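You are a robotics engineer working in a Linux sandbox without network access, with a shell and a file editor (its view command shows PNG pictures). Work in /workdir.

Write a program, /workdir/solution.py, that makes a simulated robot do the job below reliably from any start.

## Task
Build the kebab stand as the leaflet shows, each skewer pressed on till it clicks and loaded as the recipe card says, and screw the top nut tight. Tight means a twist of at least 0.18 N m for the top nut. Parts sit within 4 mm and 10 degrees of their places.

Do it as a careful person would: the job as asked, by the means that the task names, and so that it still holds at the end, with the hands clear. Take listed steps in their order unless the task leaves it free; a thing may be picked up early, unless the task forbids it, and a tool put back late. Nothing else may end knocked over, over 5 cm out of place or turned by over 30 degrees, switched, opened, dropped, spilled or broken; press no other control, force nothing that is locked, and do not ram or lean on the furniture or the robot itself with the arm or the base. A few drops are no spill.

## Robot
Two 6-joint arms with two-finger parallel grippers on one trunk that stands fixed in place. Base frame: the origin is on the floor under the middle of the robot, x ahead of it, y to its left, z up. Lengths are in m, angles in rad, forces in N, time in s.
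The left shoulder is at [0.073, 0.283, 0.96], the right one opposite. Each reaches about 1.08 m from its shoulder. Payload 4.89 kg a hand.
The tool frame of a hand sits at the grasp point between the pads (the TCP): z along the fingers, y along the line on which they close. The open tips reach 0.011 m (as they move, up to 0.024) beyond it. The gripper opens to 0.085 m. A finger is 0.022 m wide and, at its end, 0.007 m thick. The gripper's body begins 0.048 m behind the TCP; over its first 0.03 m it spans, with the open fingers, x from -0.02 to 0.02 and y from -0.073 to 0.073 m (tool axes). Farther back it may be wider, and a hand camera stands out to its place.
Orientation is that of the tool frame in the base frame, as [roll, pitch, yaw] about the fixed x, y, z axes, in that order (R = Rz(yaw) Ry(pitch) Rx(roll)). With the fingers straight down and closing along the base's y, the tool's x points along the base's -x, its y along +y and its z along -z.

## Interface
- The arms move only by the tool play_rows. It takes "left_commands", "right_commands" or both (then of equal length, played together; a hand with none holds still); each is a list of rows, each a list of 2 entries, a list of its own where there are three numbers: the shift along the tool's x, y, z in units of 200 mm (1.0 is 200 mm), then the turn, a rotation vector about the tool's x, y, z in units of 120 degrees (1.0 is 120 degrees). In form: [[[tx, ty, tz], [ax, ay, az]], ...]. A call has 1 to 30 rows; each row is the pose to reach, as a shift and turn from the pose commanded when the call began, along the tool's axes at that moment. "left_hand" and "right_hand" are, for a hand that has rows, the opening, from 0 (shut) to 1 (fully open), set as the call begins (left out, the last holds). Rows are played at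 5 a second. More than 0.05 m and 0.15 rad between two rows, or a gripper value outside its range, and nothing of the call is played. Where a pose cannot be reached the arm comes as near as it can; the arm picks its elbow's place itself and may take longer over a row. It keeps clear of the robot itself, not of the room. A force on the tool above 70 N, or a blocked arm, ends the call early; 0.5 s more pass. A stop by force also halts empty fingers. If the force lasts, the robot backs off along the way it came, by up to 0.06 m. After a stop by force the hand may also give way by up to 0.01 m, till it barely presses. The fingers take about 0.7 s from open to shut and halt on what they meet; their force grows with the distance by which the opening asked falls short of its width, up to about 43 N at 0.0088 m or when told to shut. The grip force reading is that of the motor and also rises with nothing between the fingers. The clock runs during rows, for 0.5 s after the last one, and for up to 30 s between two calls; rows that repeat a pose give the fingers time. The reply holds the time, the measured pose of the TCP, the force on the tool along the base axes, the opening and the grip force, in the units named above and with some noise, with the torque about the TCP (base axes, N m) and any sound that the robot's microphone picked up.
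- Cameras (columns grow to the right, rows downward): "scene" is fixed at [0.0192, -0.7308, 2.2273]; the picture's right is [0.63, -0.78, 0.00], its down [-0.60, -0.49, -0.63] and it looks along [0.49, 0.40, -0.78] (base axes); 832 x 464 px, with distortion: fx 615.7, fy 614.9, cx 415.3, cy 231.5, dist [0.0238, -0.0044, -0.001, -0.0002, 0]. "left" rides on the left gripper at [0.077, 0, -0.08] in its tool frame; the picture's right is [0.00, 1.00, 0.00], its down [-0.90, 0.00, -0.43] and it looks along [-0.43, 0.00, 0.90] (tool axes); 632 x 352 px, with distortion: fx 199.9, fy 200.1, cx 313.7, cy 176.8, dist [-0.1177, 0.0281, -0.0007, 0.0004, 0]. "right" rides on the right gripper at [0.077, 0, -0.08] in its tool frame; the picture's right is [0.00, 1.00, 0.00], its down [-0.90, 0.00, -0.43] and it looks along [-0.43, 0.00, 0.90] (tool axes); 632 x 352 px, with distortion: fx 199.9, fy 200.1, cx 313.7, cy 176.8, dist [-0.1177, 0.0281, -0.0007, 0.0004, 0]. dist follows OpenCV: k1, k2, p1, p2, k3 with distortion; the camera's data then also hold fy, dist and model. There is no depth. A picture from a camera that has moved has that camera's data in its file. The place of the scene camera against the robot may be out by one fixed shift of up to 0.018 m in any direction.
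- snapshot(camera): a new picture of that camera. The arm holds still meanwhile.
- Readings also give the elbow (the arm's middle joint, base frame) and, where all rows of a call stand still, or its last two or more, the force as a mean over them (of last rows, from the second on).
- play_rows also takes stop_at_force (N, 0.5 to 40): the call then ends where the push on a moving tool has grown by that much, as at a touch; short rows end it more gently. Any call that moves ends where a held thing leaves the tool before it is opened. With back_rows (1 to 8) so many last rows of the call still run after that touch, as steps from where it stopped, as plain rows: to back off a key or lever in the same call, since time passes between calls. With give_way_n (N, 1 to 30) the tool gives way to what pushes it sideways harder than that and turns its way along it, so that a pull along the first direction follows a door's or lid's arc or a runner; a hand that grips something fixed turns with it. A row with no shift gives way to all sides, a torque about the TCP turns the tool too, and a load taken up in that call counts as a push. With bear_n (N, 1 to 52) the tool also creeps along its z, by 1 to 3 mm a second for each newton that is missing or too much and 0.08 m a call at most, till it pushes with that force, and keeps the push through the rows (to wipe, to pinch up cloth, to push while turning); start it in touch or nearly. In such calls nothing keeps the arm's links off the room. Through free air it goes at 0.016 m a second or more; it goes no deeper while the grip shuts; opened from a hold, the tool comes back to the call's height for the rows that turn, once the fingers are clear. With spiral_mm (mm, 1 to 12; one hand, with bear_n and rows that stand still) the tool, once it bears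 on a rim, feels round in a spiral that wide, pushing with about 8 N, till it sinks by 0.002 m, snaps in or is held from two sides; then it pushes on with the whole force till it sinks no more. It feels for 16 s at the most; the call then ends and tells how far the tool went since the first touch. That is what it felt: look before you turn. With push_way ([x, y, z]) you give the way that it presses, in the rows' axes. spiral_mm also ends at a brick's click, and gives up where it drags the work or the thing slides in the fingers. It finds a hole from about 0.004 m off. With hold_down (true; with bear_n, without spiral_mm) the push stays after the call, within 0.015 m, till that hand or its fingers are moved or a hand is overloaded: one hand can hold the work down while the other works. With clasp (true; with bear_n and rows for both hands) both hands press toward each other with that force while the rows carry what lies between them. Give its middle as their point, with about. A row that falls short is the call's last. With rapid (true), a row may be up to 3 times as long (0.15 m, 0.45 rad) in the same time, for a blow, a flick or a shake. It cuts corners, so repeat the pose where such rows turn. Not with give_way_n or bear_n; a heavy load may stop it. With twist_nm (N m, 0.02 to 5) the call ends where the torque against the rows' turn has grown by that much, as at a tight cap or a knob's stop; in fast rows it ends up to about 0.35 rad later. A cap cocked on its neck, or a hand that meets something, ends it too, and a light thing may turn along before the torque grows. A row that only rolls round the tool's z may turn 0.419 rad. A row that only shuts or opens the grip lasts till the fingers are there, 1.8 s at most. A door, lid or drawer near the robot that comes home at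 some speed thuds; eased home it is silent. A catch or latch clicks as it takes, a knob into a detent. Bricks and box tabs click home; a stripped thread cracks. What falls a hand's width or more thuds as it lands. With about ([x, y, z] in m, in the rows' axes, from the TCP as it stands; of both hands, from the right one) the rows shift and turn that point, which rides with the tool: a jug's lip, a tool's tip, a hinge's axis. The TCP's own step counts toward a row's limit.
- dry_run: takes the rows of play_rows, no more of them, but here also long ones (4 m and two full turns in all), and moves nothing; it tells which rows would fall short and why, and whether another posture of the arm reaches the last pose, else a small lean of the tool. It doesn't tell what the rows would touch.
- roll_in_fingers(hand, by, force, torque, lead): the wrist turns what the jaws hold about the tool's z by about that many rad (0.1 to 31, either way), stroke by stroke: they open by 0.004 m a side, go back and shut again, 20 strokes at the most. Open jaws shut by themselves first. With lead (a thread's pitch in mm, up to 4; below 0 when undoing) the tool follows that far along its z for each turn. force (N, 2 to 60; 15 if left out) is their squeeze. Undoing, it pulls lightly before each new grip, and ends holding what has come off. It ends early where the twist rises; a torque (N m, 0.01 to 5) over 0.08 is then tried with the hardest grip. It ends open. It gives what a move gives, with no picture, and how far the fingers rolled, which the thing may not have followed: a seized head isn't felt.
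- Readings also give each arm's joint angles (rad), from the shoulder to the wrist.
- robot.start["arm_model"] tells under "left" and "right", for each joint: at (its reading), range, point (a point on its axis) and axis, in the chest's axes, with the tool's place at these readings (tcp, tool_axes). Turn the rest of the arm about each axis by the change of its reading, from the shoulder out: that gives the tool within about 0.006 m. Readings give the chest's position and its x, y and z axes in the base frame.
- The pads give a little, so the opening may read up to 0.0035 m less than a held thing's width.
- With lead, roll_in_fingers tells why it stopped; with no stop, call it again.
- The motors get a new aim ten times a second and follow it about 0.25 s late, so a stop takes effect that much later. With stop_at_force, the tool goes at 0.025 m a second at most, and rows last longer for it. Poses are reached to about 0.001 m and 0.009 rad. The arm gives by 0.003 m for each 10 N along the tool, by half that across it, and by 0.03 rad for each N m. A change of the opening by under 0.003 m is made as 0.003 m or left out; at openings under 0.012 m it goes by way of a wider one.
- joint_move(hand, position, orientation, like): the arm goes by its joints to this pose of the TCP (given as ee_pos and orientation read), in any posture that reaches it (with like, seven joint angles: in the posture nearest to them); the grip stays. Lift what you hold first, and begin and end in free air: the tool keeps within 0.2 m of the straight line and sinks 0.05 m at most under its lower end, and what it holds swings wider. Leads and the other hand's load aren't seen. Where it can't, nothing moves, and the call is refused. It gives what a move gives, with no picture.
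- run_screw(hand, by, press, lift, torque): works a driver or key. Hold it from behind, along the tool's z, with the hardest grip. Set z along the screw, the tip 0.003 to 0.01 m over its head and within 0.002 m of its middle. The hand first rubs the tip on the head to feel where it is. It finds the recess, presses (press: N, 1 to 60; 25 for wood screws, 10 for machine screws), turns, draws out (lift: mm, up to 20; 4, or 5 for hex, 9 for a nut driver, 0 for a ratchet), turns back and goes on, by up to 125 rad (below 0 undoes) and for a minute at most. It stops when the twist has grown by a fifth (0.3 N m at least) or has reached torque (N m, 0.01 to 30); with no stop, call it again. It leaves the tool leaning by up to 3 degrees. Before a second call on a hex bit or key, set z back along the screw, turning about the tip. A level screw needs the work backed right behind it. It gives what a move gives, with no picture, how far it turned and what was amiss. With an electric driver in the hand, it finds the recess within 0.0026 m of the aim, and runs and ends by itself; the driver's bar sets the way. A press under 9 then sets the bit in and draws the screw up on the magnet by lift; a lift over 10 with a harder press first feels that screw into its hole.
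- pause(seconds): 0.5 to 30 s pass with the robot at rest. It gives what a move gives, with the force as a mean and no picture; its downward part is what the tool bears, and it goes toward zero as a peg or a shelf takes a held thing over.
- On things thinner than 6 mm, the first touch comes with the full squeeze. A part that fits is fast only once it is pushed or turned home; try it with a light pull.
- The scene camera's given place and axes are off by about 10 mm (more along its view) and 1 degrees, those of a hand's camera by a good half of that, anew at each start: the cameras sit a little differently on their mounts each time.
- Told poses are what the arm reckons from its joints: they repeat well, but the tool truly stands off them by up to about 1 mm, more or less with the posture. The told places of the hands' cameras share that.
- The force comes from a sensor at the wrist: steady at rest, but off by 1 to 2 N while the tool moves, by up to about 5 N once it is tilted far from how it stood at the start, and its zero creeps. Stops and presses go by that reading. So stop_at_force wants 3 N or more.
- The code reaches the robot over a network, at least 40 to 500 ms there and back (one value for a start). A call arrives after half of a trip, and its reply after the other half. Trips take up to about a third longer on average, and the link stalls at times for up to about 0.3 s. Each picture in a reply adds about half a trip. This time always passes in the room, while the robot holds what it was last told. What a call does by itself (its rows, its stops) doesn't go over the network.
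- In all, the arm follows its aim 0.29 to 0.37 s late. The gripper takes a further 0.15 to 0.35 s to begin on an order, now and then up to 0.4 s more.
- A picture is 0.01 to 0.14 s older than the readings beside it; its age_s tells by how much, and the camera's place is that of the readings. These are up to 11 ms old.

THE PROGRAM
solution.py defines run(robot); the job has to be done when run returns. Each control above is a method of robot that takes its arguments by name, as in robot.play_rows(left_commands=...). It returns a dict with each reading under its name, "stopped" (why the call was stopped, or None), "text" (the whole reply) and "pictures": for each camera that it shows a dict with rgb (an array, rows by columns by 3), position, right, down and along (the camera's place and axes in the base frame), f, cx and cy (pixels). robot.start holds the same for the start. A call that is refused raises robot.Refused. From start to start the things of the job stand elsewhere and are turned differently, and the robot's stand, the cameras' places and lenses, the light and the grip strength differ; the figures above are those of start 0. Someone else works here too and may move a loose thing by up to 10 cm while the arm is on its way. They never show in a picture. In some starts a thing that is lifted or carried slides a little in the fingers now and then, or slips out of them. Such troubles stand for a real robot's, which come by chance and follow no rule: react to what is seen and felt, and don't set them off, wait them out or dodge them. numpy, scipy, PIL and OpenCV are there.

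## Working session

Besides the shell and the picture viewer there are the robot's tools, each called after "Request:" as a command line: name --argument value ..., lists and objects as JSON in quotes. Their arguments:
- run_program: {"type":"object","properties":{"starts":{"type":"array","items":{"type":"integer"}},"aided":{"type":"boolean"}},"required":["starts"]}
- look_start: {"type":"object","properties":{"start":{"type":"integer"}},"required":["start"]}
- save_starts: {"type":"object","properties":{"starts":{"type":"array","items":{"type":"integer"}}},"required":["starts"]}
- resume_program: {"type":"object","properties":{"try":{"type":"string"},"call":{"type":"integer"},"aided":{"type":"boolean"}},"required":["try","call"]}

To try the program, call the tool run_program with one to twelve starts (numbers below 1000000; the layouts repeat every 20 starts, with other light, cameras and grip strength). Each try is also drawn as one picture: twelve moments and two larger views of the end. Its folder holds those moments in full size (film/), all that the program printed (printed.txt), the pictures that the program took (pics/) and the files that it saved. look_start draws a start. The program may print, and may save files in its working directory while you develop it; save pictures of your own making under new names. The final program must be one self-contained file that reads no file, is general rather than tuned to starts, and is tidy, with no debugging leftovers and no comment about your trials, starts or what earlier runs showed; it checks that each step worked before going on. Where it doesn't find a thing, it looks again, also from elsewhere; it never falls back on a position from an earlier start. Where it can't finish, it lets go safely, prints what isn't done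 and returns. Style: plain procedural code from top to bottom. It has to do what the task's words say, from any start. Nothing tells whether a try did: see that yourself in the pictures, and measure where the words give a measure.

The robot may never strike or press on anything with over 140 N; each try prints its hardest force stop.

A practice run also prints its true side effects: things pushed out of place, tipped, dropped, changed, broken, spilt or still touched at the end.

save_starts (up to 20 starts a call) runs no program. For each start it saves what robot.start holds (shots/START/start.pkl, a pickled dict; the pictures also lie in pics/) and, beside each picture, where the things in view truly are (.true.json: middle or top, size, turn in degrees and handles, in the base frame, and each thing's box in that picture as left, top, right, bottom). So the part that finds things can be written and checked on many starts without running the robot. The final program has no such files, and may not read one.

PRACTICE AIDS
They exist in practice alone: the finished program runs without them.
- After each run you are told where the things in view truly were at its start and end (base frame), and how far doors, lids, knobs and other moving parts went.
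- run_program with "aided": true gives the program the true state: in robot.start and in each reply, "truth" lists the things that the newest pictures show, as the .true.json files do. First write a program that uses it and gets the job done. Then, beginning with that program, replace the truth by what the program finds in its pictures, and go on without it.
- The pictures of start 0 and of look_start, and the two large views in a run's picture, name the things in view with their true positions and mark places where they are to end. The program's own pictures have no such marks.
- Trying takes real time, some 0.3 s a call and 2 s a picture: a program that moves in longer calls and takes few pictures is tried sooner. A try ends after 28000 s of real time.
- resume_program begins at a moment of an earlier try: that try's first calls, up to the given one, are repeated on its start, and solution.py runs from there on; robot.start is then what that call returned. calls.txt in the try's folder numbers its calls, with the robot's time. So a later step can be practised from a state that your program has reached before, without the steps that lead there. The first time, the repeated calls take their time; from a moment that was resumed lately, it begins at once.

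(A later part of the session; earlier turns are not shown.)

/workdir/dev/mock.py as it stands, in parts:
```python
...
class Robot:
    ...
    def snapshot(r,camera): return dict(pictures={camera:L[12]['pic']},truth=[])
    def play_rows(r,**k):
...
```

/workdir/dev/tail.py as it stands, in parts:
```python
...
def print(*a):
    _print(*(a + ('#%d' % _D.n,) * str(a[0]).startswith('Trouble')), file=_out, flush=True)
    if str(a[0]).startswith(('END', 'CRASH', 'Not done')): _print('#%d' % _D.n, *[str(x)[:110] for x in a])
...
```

View /tmp/m.png

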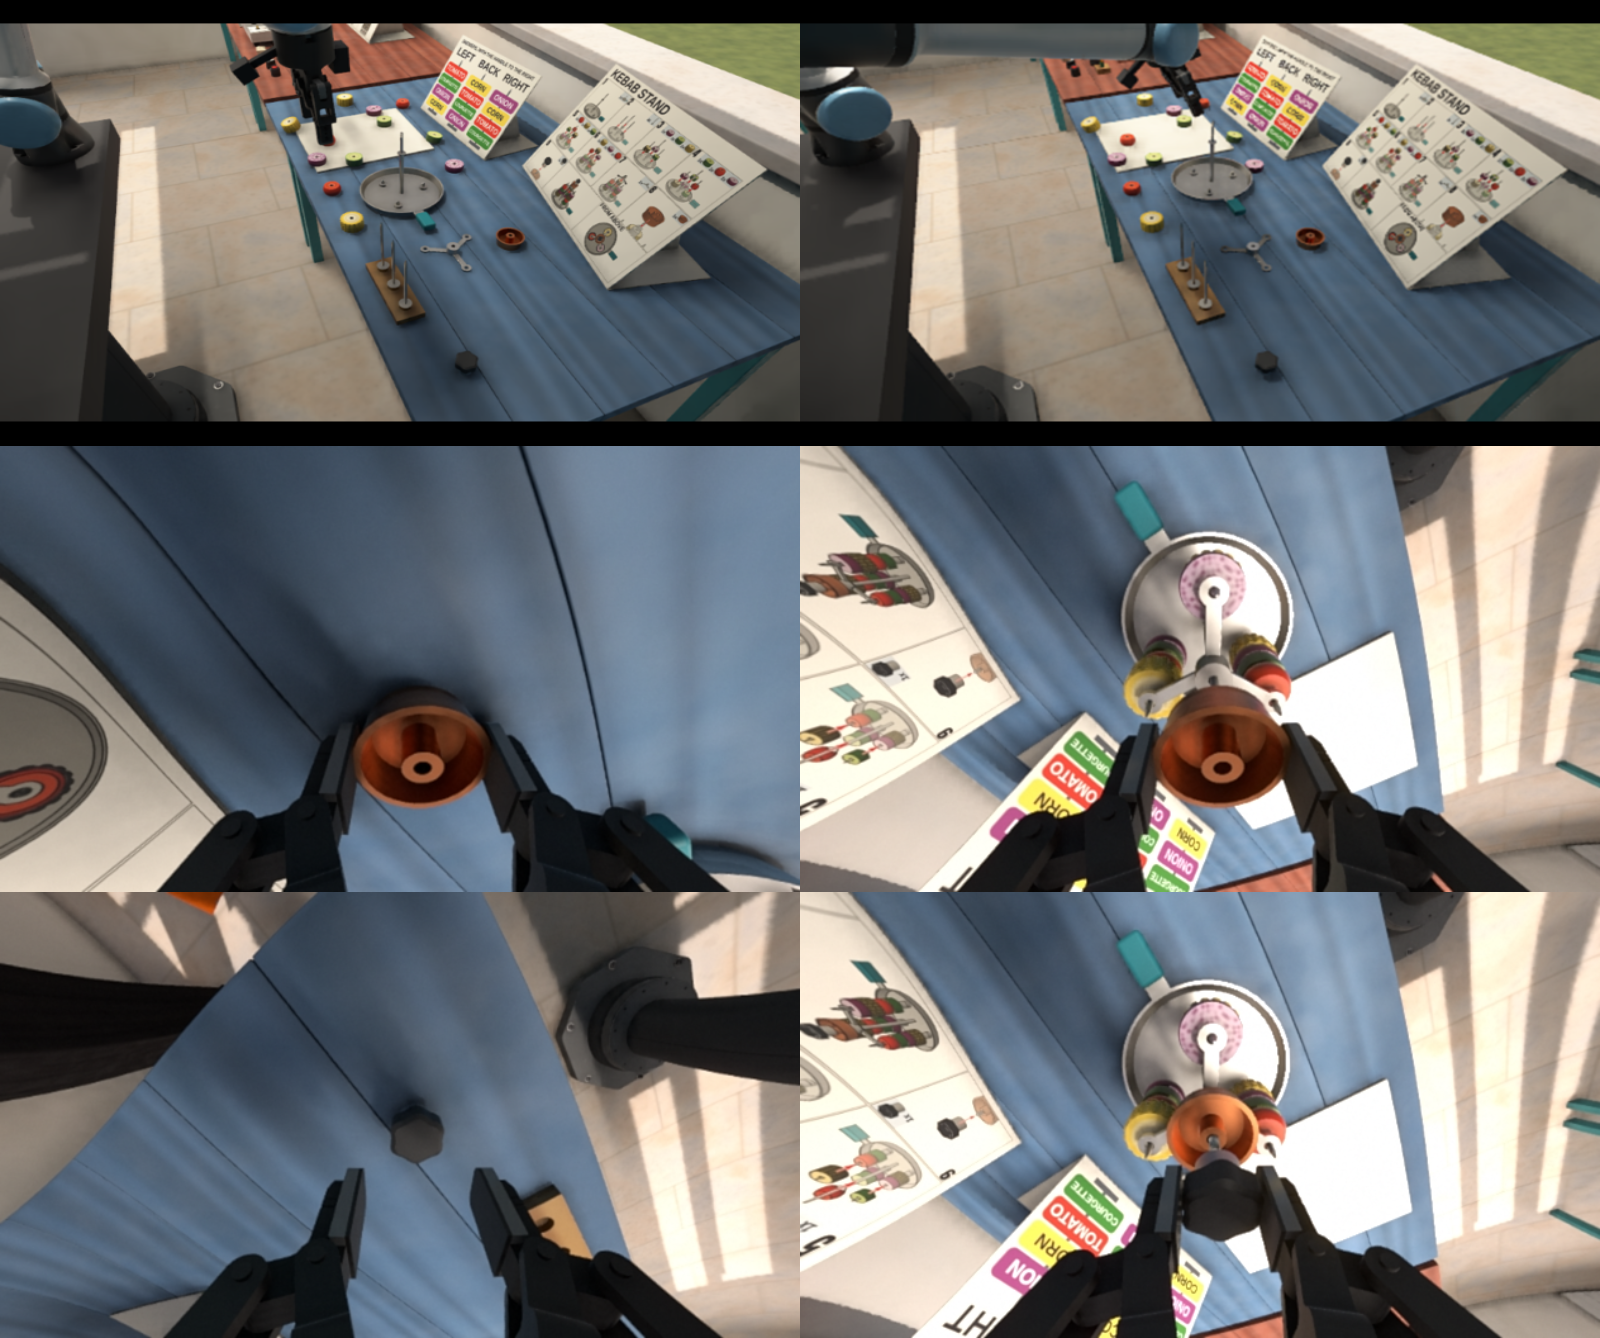

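```bash
cd /workdir && cmp solution.py dev/solution_062.py && cat > solution.py <<'E'
import numpy as np
def run(robot):
    print(robot.start["right_ee_pos"], robot.start["right_orientation"])
    robot.play_rows(right_commands=[[[0,0,-0.1*(i+1)],[0,0,0]] for i in range(6)])
    robot.joint_move(hand="right", position=[0.52,-0.02,1.02], orientation=[np.pi,0,np.pi])
    for cam in ("right","scene"):
        r = robot.snapshot(camera=cam)
        for t in r.get("truth", []):
            print(cam, t)
E
```

```text
(no output)
```

Request:
resume_program --try "063_start3014" --call 620 --aided true

```text
start 3014: the program ran to its end; ended at 1317 s after 4 calls; force stops 0; side effects: none; picture: runs/064_start3014/film.png
truly, at the start (base frame, m): kebab stand middle [0.74, 0.0, 0.826], turned -90.0 degrees; corn wheel middle [0.768, 0.538, 0.753], turned -94.0 degrees; onion round middle [0.603, 0.224, 0.756], turned -103.0 degrees; courgette round middle [0.684, 0.19, 0.757], turned -135.0 degrees; tomato chunk middle [0.652, 0.306, 0.759], turned -138.0 degrees; courgette round middle [0.91, 0.226, 0.754], turned -146.0 degrees; tomato chunk middle [0.602, 0.095, 0.751], turned -50.0 degrees; corn wheel middle [0.604, -0.042, 0.753], turned -94.0 degrees; onion round middle [0.896, 0.083, 0.748], turned 116.0 degrees; onion round middle [0.82, 0.43, 0.756], turned 94.0 degrees; courgette round middle [0.822, 0.354, 0.757], turned -154.0 degrees; tomato chunk middle [0.917, 0.453, 0.751], turned -81.0 degrees; corn wheel middle [0.585, 0.424, 0.76], turned -21.0 degrees; three-armed holder middle [0.755, -0.202, 0.749], turned -178.0 degrees; butter cup middle [0.867, -0.205, 0.751], turned -91.0 degrees; upright skewer middle [0.613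, -0.194, 0.811], turned -89.0 degrees
truly, at the end (base frame, m): kebab stand middle [0.779, 0.037, 0.826], turned -90.0 degrees; corn wheel middle [0.754, 0.112, 0.781], turned -92.0 degrees; onion round middle [0.754, 0.113, 0.803], turned -104.0 degrees; courgette round middle [0.832, 0.066, 0.795], turned -134.0 degrees; tomato chunk middle [0.831, 0.067, 0.815], turned -136.0 degrees; courgette round middle [0.754, 0.112, 0.821], turned -147.0 degrees; tomato chunk middle [0.754, 0.112, 0.841], turned -49.0 degrees; corn wheel middle [0.753, 0.022, 0.822], turned -96.0 degrees; onion round middle [0.754, 0.022, 0.844], turned 116.0 degrees; onion round middle [0.831, 0.066, 0.777], turned 92.0 degrees; courgette round middle [0.754, 0.021, 0.778], turned -154.0 degrees; tomato chunk middle [0.752, 0.022, 0.798], turned -65.0 degrees; corn wheel middle [0.832, 0.066, 0.839], turned -17.0 degrees; three-armed holder middle [0.774, 0.055, 0.869], turned 150.0 degrees; butter cup middle [0.78, 0.066, 0.889], turned -93.0 degrees; upright skewer middle [0.832, 0.066, 0.816], turned -101.0 degrees
2, 0.066, 0.816], 'size': [0.022, 0.022, 0.132], 'yaw': -101.0, 'tilt': 0, 'foot_top_z': [0.75, 0.882]}
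scene {'name': 'kebab stand', 'centre': [0.779, 0.037, 0.826], 'size': [0.241, 0.182, 0.172], 'yaw': -90.0, 'tilt': 0, 'foot_top_z': [0.74, 0.912]}
scene {'name': 'corn wheel', 'centre': [0.754, 0.112, 0.781], 'size': [0.048, 0.048, 0.026], 'yaw': -92.0, 'tilt': 0, 'foot_top_z': [0.768, 0.794]}
scene {'name': 'onion round', 'centre': [0.754, 0.113, 0.803], 'size': [0.045, 0.045, 0.017], 'yaw': -104.0, 'tilt': 0, 'foot_top_z': [0.794, 0.811]}
scene {'name': 'courgette round', 'centre': [0.832, 0.066, 0.795], 'size': [0.041, 0.041, 0.019], 'yaw': -134.0, 'tilt': 0, 'foot_top_z': [0.785, 0.804]}
scene {'name': 'tomato chunk', 'centre': [0.831, 0.067, 0.815], 'size': [0.04, 0.04, 0.022], 'yaw': -136.0, 'tilt': 0, 'foot_top_z': [0.804, 0.826]}
scene {'name': 'courgette round', 'centre': [0.754, 0.112, 0.821], 'size': [0.041, 0.041, 0.019], 'yaw': -147.0, 'tilt': 0, 'foot_top_z': [0.811, 0.83]}
scene {'name': 'tomato chunk', 'centre': [0.754, 0.112, 0.841], 'size': [0.04, 0.04, 0.022], 'yaw': -49.0, 'tilt': 0, 'foot_top_z': [0.83, 0.852]}
scene {'name': 'corn wheel', 'centre': [0.753, 0.022, 0.822], 'size': [0.048, 0.048, 0.026], 'yaw': -96.0, 'tilt': 0, 'foot_top_z': [0.809, 0.835]}
scene {'name': 'onion round', 'centre': [0.754, 0.022, 0.844], 'size': [0.045, 0.045, 0.017], 'yaw': 116.0, 'tilt': 0, 'foot_top_z': [0.835, 0.852]}
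scene {'name': 'onion round', 'centre': [0.831, 0.066, 0.777], 'size': [0.045, 0.045, 0.017], 'yaw': 92.0, 'tilt': 0, 'foot_top_z': [0.768, 0.785]}
scene {'name': 'courgette round', 'centre': [0.754, 0.021, 0.778], 'size': [0.041, 0.041, 0.019], 'yaw': -154.0, 'tilt': 0, 'foot_top_z': [0.768, 0.787]}
scene {'name': 'tomato chunk', 'centre': [0.752, 0.022, 0.798], 'size': [0.04, 0.04, 0.022], 'yaw': -65.0, 'tilt': 0, 'foot_top_z': [0.787, 0.809]}
scene {'name': 'corn wheel', 'centre': [0.832, 0.066, 0.839], 'size': [0.048, 0.048, 0.026], 'yaw': -17.0, 'tilt': 0, 'foot_top_z': [0.826, 0.852]}
scene {'name': 'three-armed holder', 'centre': [0.774, 0.055, 0.869], 'size': [0.108, 0.096, 0.018], 'yaw': 150.0, 'tilt': 0, 'foot_top_z': [0.86, 0.878]}
scene {'name': 'butter cup', 'centre': [0.78, 0.066, 0.889], 'size': [0.054, 0.054, 0.022], 'yaw': -93.0, 'tilt': 0, 'foot_top_z': [0.878, 0.9]}
scene {'name': 'upright skewer', 'centre': [0.832, 0.066, 0.816], 'size': [0.022, 0.022, 0.132], 'yaw': -101.0, 'tilt': 0, 'foot_top_z': [0.75, 0.882]}
```

```bash
cd /workdir && cp dev/solution_062.py solution.py && md5sum solution.py && cmp solution.py runs/063_start3014/solution.py && echo same && python3 - <<'E'
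import cv2,glob,numpy as np
fs=sorted(glob.glob('/workdir/runs/064_start3014/pics/*.png'))[-2:]
print(fs)
cv2.imwrite('/tmp/m.png',np.vstack([cv2.resize(cv2.imread(f),(1500,836),interpolation=cv2.INTER_CUBIC) for f in fs]))
E
python3 -m py_compile solution.py && grep -nE "open\(|imwrite|np\.save|pickle|truth|sleep" solution.py; sed -n 1,56p solution.py; sed -n '/^def press_home/,/^def fit_food/p;/^def screw_tight/,/^def back_off/p' solution.py
```

```text
d707444bd48560b213c9b22f651bfd9a  solution.py
same
['/workdir/runs/064_start3014/pics/681_right.png', '/workdir/runs/064_start3014/pics/682_scene.png']
"""Build the kebab stand: skewers, four layers of food, holder, butter cup and top nut.

Only the hand cameras are used. A hand's pose is [x, y, z, yaw, tilt]: the tool points straight down at
tilt 0, and leans about its closing axis otherwise. A thing's pose is the 4x4 frame of the middle of its
underside. Lengths are in m, angles in rad.
"""
import heapq
import itertools
from types import SimpleNamespace

import cv2
import numpy as np
from scipy import ndimage
from scipy.optimize import least_squares
from scipy.spatial.distance import cdist
from scipy.spatial.transform import Rotation

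# ---------------------------------------------------------------- the workplace and the parts

SIDE = {"right": -1, "left": 1}
TABLE, BOARD = 0.740, 0.748                 # heights of the table top and the cutting board
BOARD_HALF = (0.15, 0.13)                   # half the board's length and width
RACK_FLOOR, RACK_TOP = 0.745, 0.755         # of the holes in which the skewers stand at first
PAN_FLOOR = 0.744
TABLE_COLOUR = np.array([0.298, 0.386, 0.5])
WORK_AREA = (0.50, 1.24, -0.80, 0.70)       # x from, x to, y from, y to
SIGN_LEAN, SIGN_HEIGHT = 0.5, 0.27          # leaflet and recipe card: set-back per height, and height

FOODS = ("corn", "onion", "courgette", "tomato")
SIZE = {  # radius, height
    "corn": (0.024, 0.026), "onion": (0.0225, 0.017), "courgette": (0.0205, 0.019), "tomato": (0.020, 0.022),
    "skewer": (0.011, 0.132), "holder": (0.012, 0.018), "cup": (0.027, 0.022), "nut": (0.017, 0.028),
    "stand": (0.091, 0.172), "rack": (0.075, 0.015), "board": (0.195, 0.008),
}
USUAL_LEAN = 0.3                            # of a piece that lies across the board's edge
HOLE_SHADE = 0.0006                         # how far under a piece's top its hole looks darkest
PEG_RADIUS = 0.052
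PEG_ANGLES = np.radians([210, 90, -30])     # LEFT, BACK and RIGHT on the card, counted from the handle
PEG_TOP, PEG_SEAT, FOOT_HEIGHT = 0.760, 0.750, 0.018
COLLAR_TOP, POST_TOP = 0.860, 0.912
POST_PARTS = ("holder", "cup", "nut")
THREAD_PITCH = 0.001
TIGHT = 0.18                                # N m: the least twist that the nut has to get
ATTEMPTS = 8                                # for each step of the job

UP = np.array([0.0, 0.0, 1.0])
NO_BALLS = np.zeros((0, 4))                 # bodies are modelled as balls: x, y, z, radius
job = SimpleNamespace()


class Trouble(Exception):
    """A step did not work out; it may be tried again."""


# ---------------------------------------------------------------- geometry

def press_home(skewer):
    """Press on the skewer's point with the end of a finger till it clicks."""
    hand, pose = skewer.plan.hand, np.array([0, 0, 0, skewer.plan.yaw, skewer.plan.tilt])
    point, finger_end = apply(skewer.pose, [0, 0, SIZE["skewer"][1] + 0.008]), [0, 0.0035, finger_reach(0.0)]
    pose[:3] = point - apply(tool_frames(pose), finger_end)
    set_opening(hand, 0.0)
    travel(hand, pose)
    shift(hand, point - apply(job.tool[hand], finger_end))
    felt = lower(hand, 0.016, 0.0015) and apply(job.tool[hand], finger_end)[2] > point[2] - 0.011
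    if not (felt or job.clicked):
        skewer.placed = False
        raise Trouble("the skewer does not stand on its peg")
    for force in (15, 25, 35, 45, 52):
        if not job.clicked:
            play(hand, np.array([job.tool[hand]] * 6), bear_n=force, push_way=downward(hand))
    rise_to(hand, job.pose[hand][2] + 0.02)
    if not job.clicked:
        raise Trouble("the skewer has not clicked")
    set_opening(hand, 0.04)


def fit_food(kind, peg, layer):
def screw_tight(nut):
    """Run the gripped nut down its thread stroke by stroke, pull it tight, and check the twist at rest."""
    hand, width, step = nut.plan.hand, GRIP["nut"][2], STROKE / 4
    home = job.pose[hand][3]
    poses = turned_poses(job.pose[hand], held_pose(hand)[:3, 3], step * np.arange(-9, 10))
    free = clearance(hand, poses, width + PLAY, obstacles(nut)) > 0.002
    first = home - step * max(np.argmin(np.append(free[8::-1], False)), 4)
    last = min(home + step * np.argmin(np.append(free[10:], False)), first + 10 * step)
    snug = False
    for _ in range(70):
        start, pressing = job.pose[hand][3], snug
        if pressing:
            snug = press_and_turn(hand, np.clip(first - start, -0.45, -0.1), twist_nm=TIGHT + 0.1)
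        else:
            snug = turn_about_nut(hand, first - start, 0.1, THREAD_PITCH, twist_nm=0.1)
        if pressing and snug:
            press_and_turn(hand, -0.14)         # a stop comes a little early, and the hand springs back from it
            if job.reply[f"{hand}_ft_torque"][2] > TIGHT + 0.04:
                return
        stroke = job.pose[hand][3] - start
        nut.pose = nut.pose @ frame(stroke * THREAD_PITCH / (2 * np.pi) * UP, stroke)
        set_opening(hand, width + PLAY)
        turn_about_nut(hand, STROKE * ((last - job.pose[hand][3] + 0.1) // STROKE), 0.12)
        if pressing:
            bring_to(hand, nut.pose[:2, 3], nut.pose[2, 3])
        close_on(hand, "nut")
    raise Trouble("the nut turns without getting tight")


def fit_nut():
    nut = stack(None)[-1]
    if nut.kind == "nut":
        yaw = nut.plan.yaw + wrap(yaw_of(nut.pose) + STROKE / 2 - nut.plan.yaw, STROKE)
        grip(nut, nut.plan.hand, grip_poses("nut", [nut.pose[:3, 3]], [yaw], nut.plan.tilt)[0, 0], hover=0.03)
    else:
        nut = fetch("nut")
        thread(nut)
        nut.pose = held_pose(nut.plan.hand)
        close_on(nut.plan.hand, "nut")
    screw_tight(nut)
    leave_on_stand(nut)


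# ---------------------------------------------------------------- the job

def back_off():
```

View /tmp/m.png

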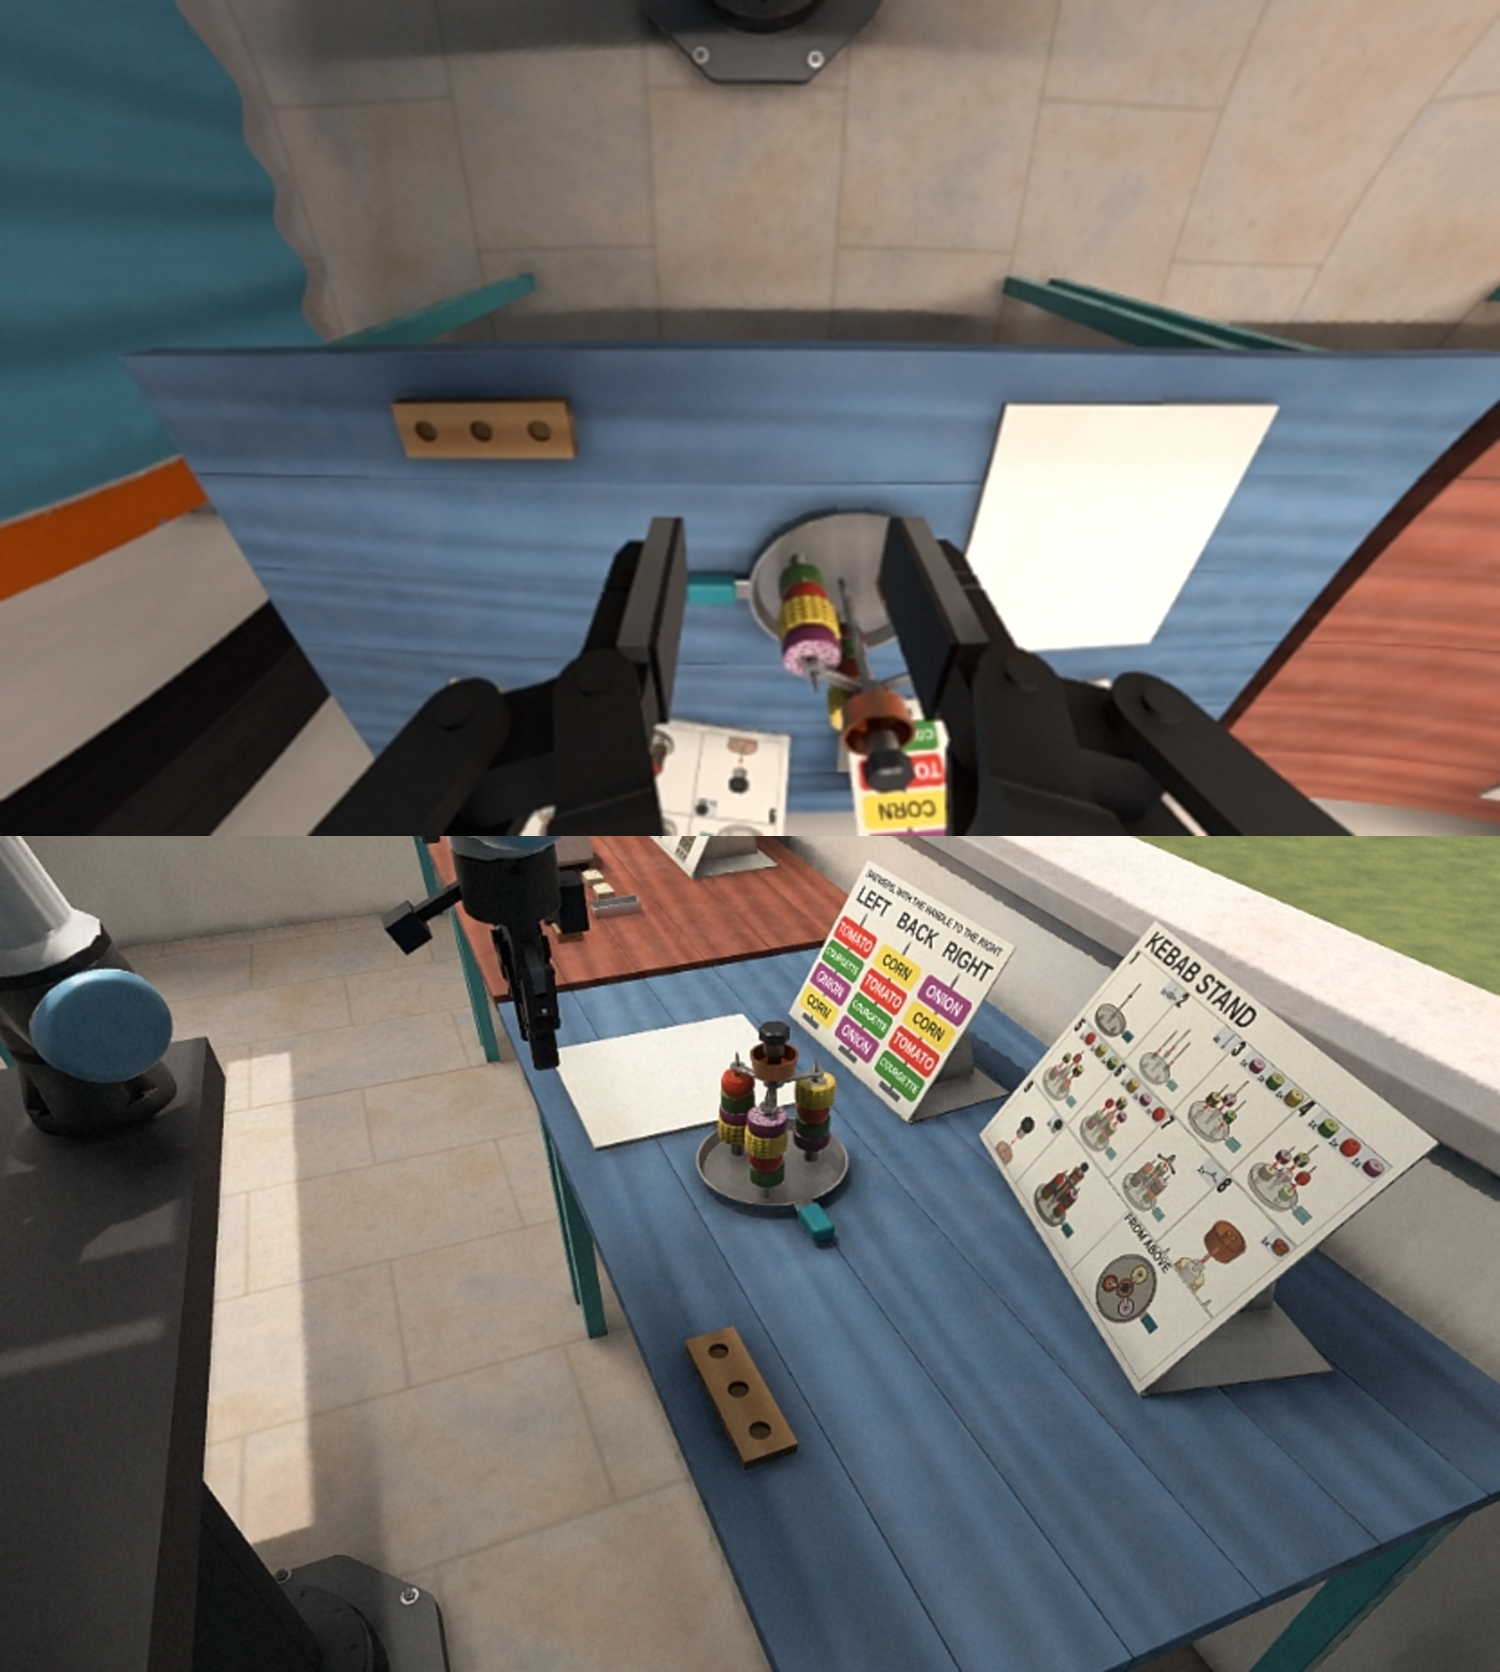

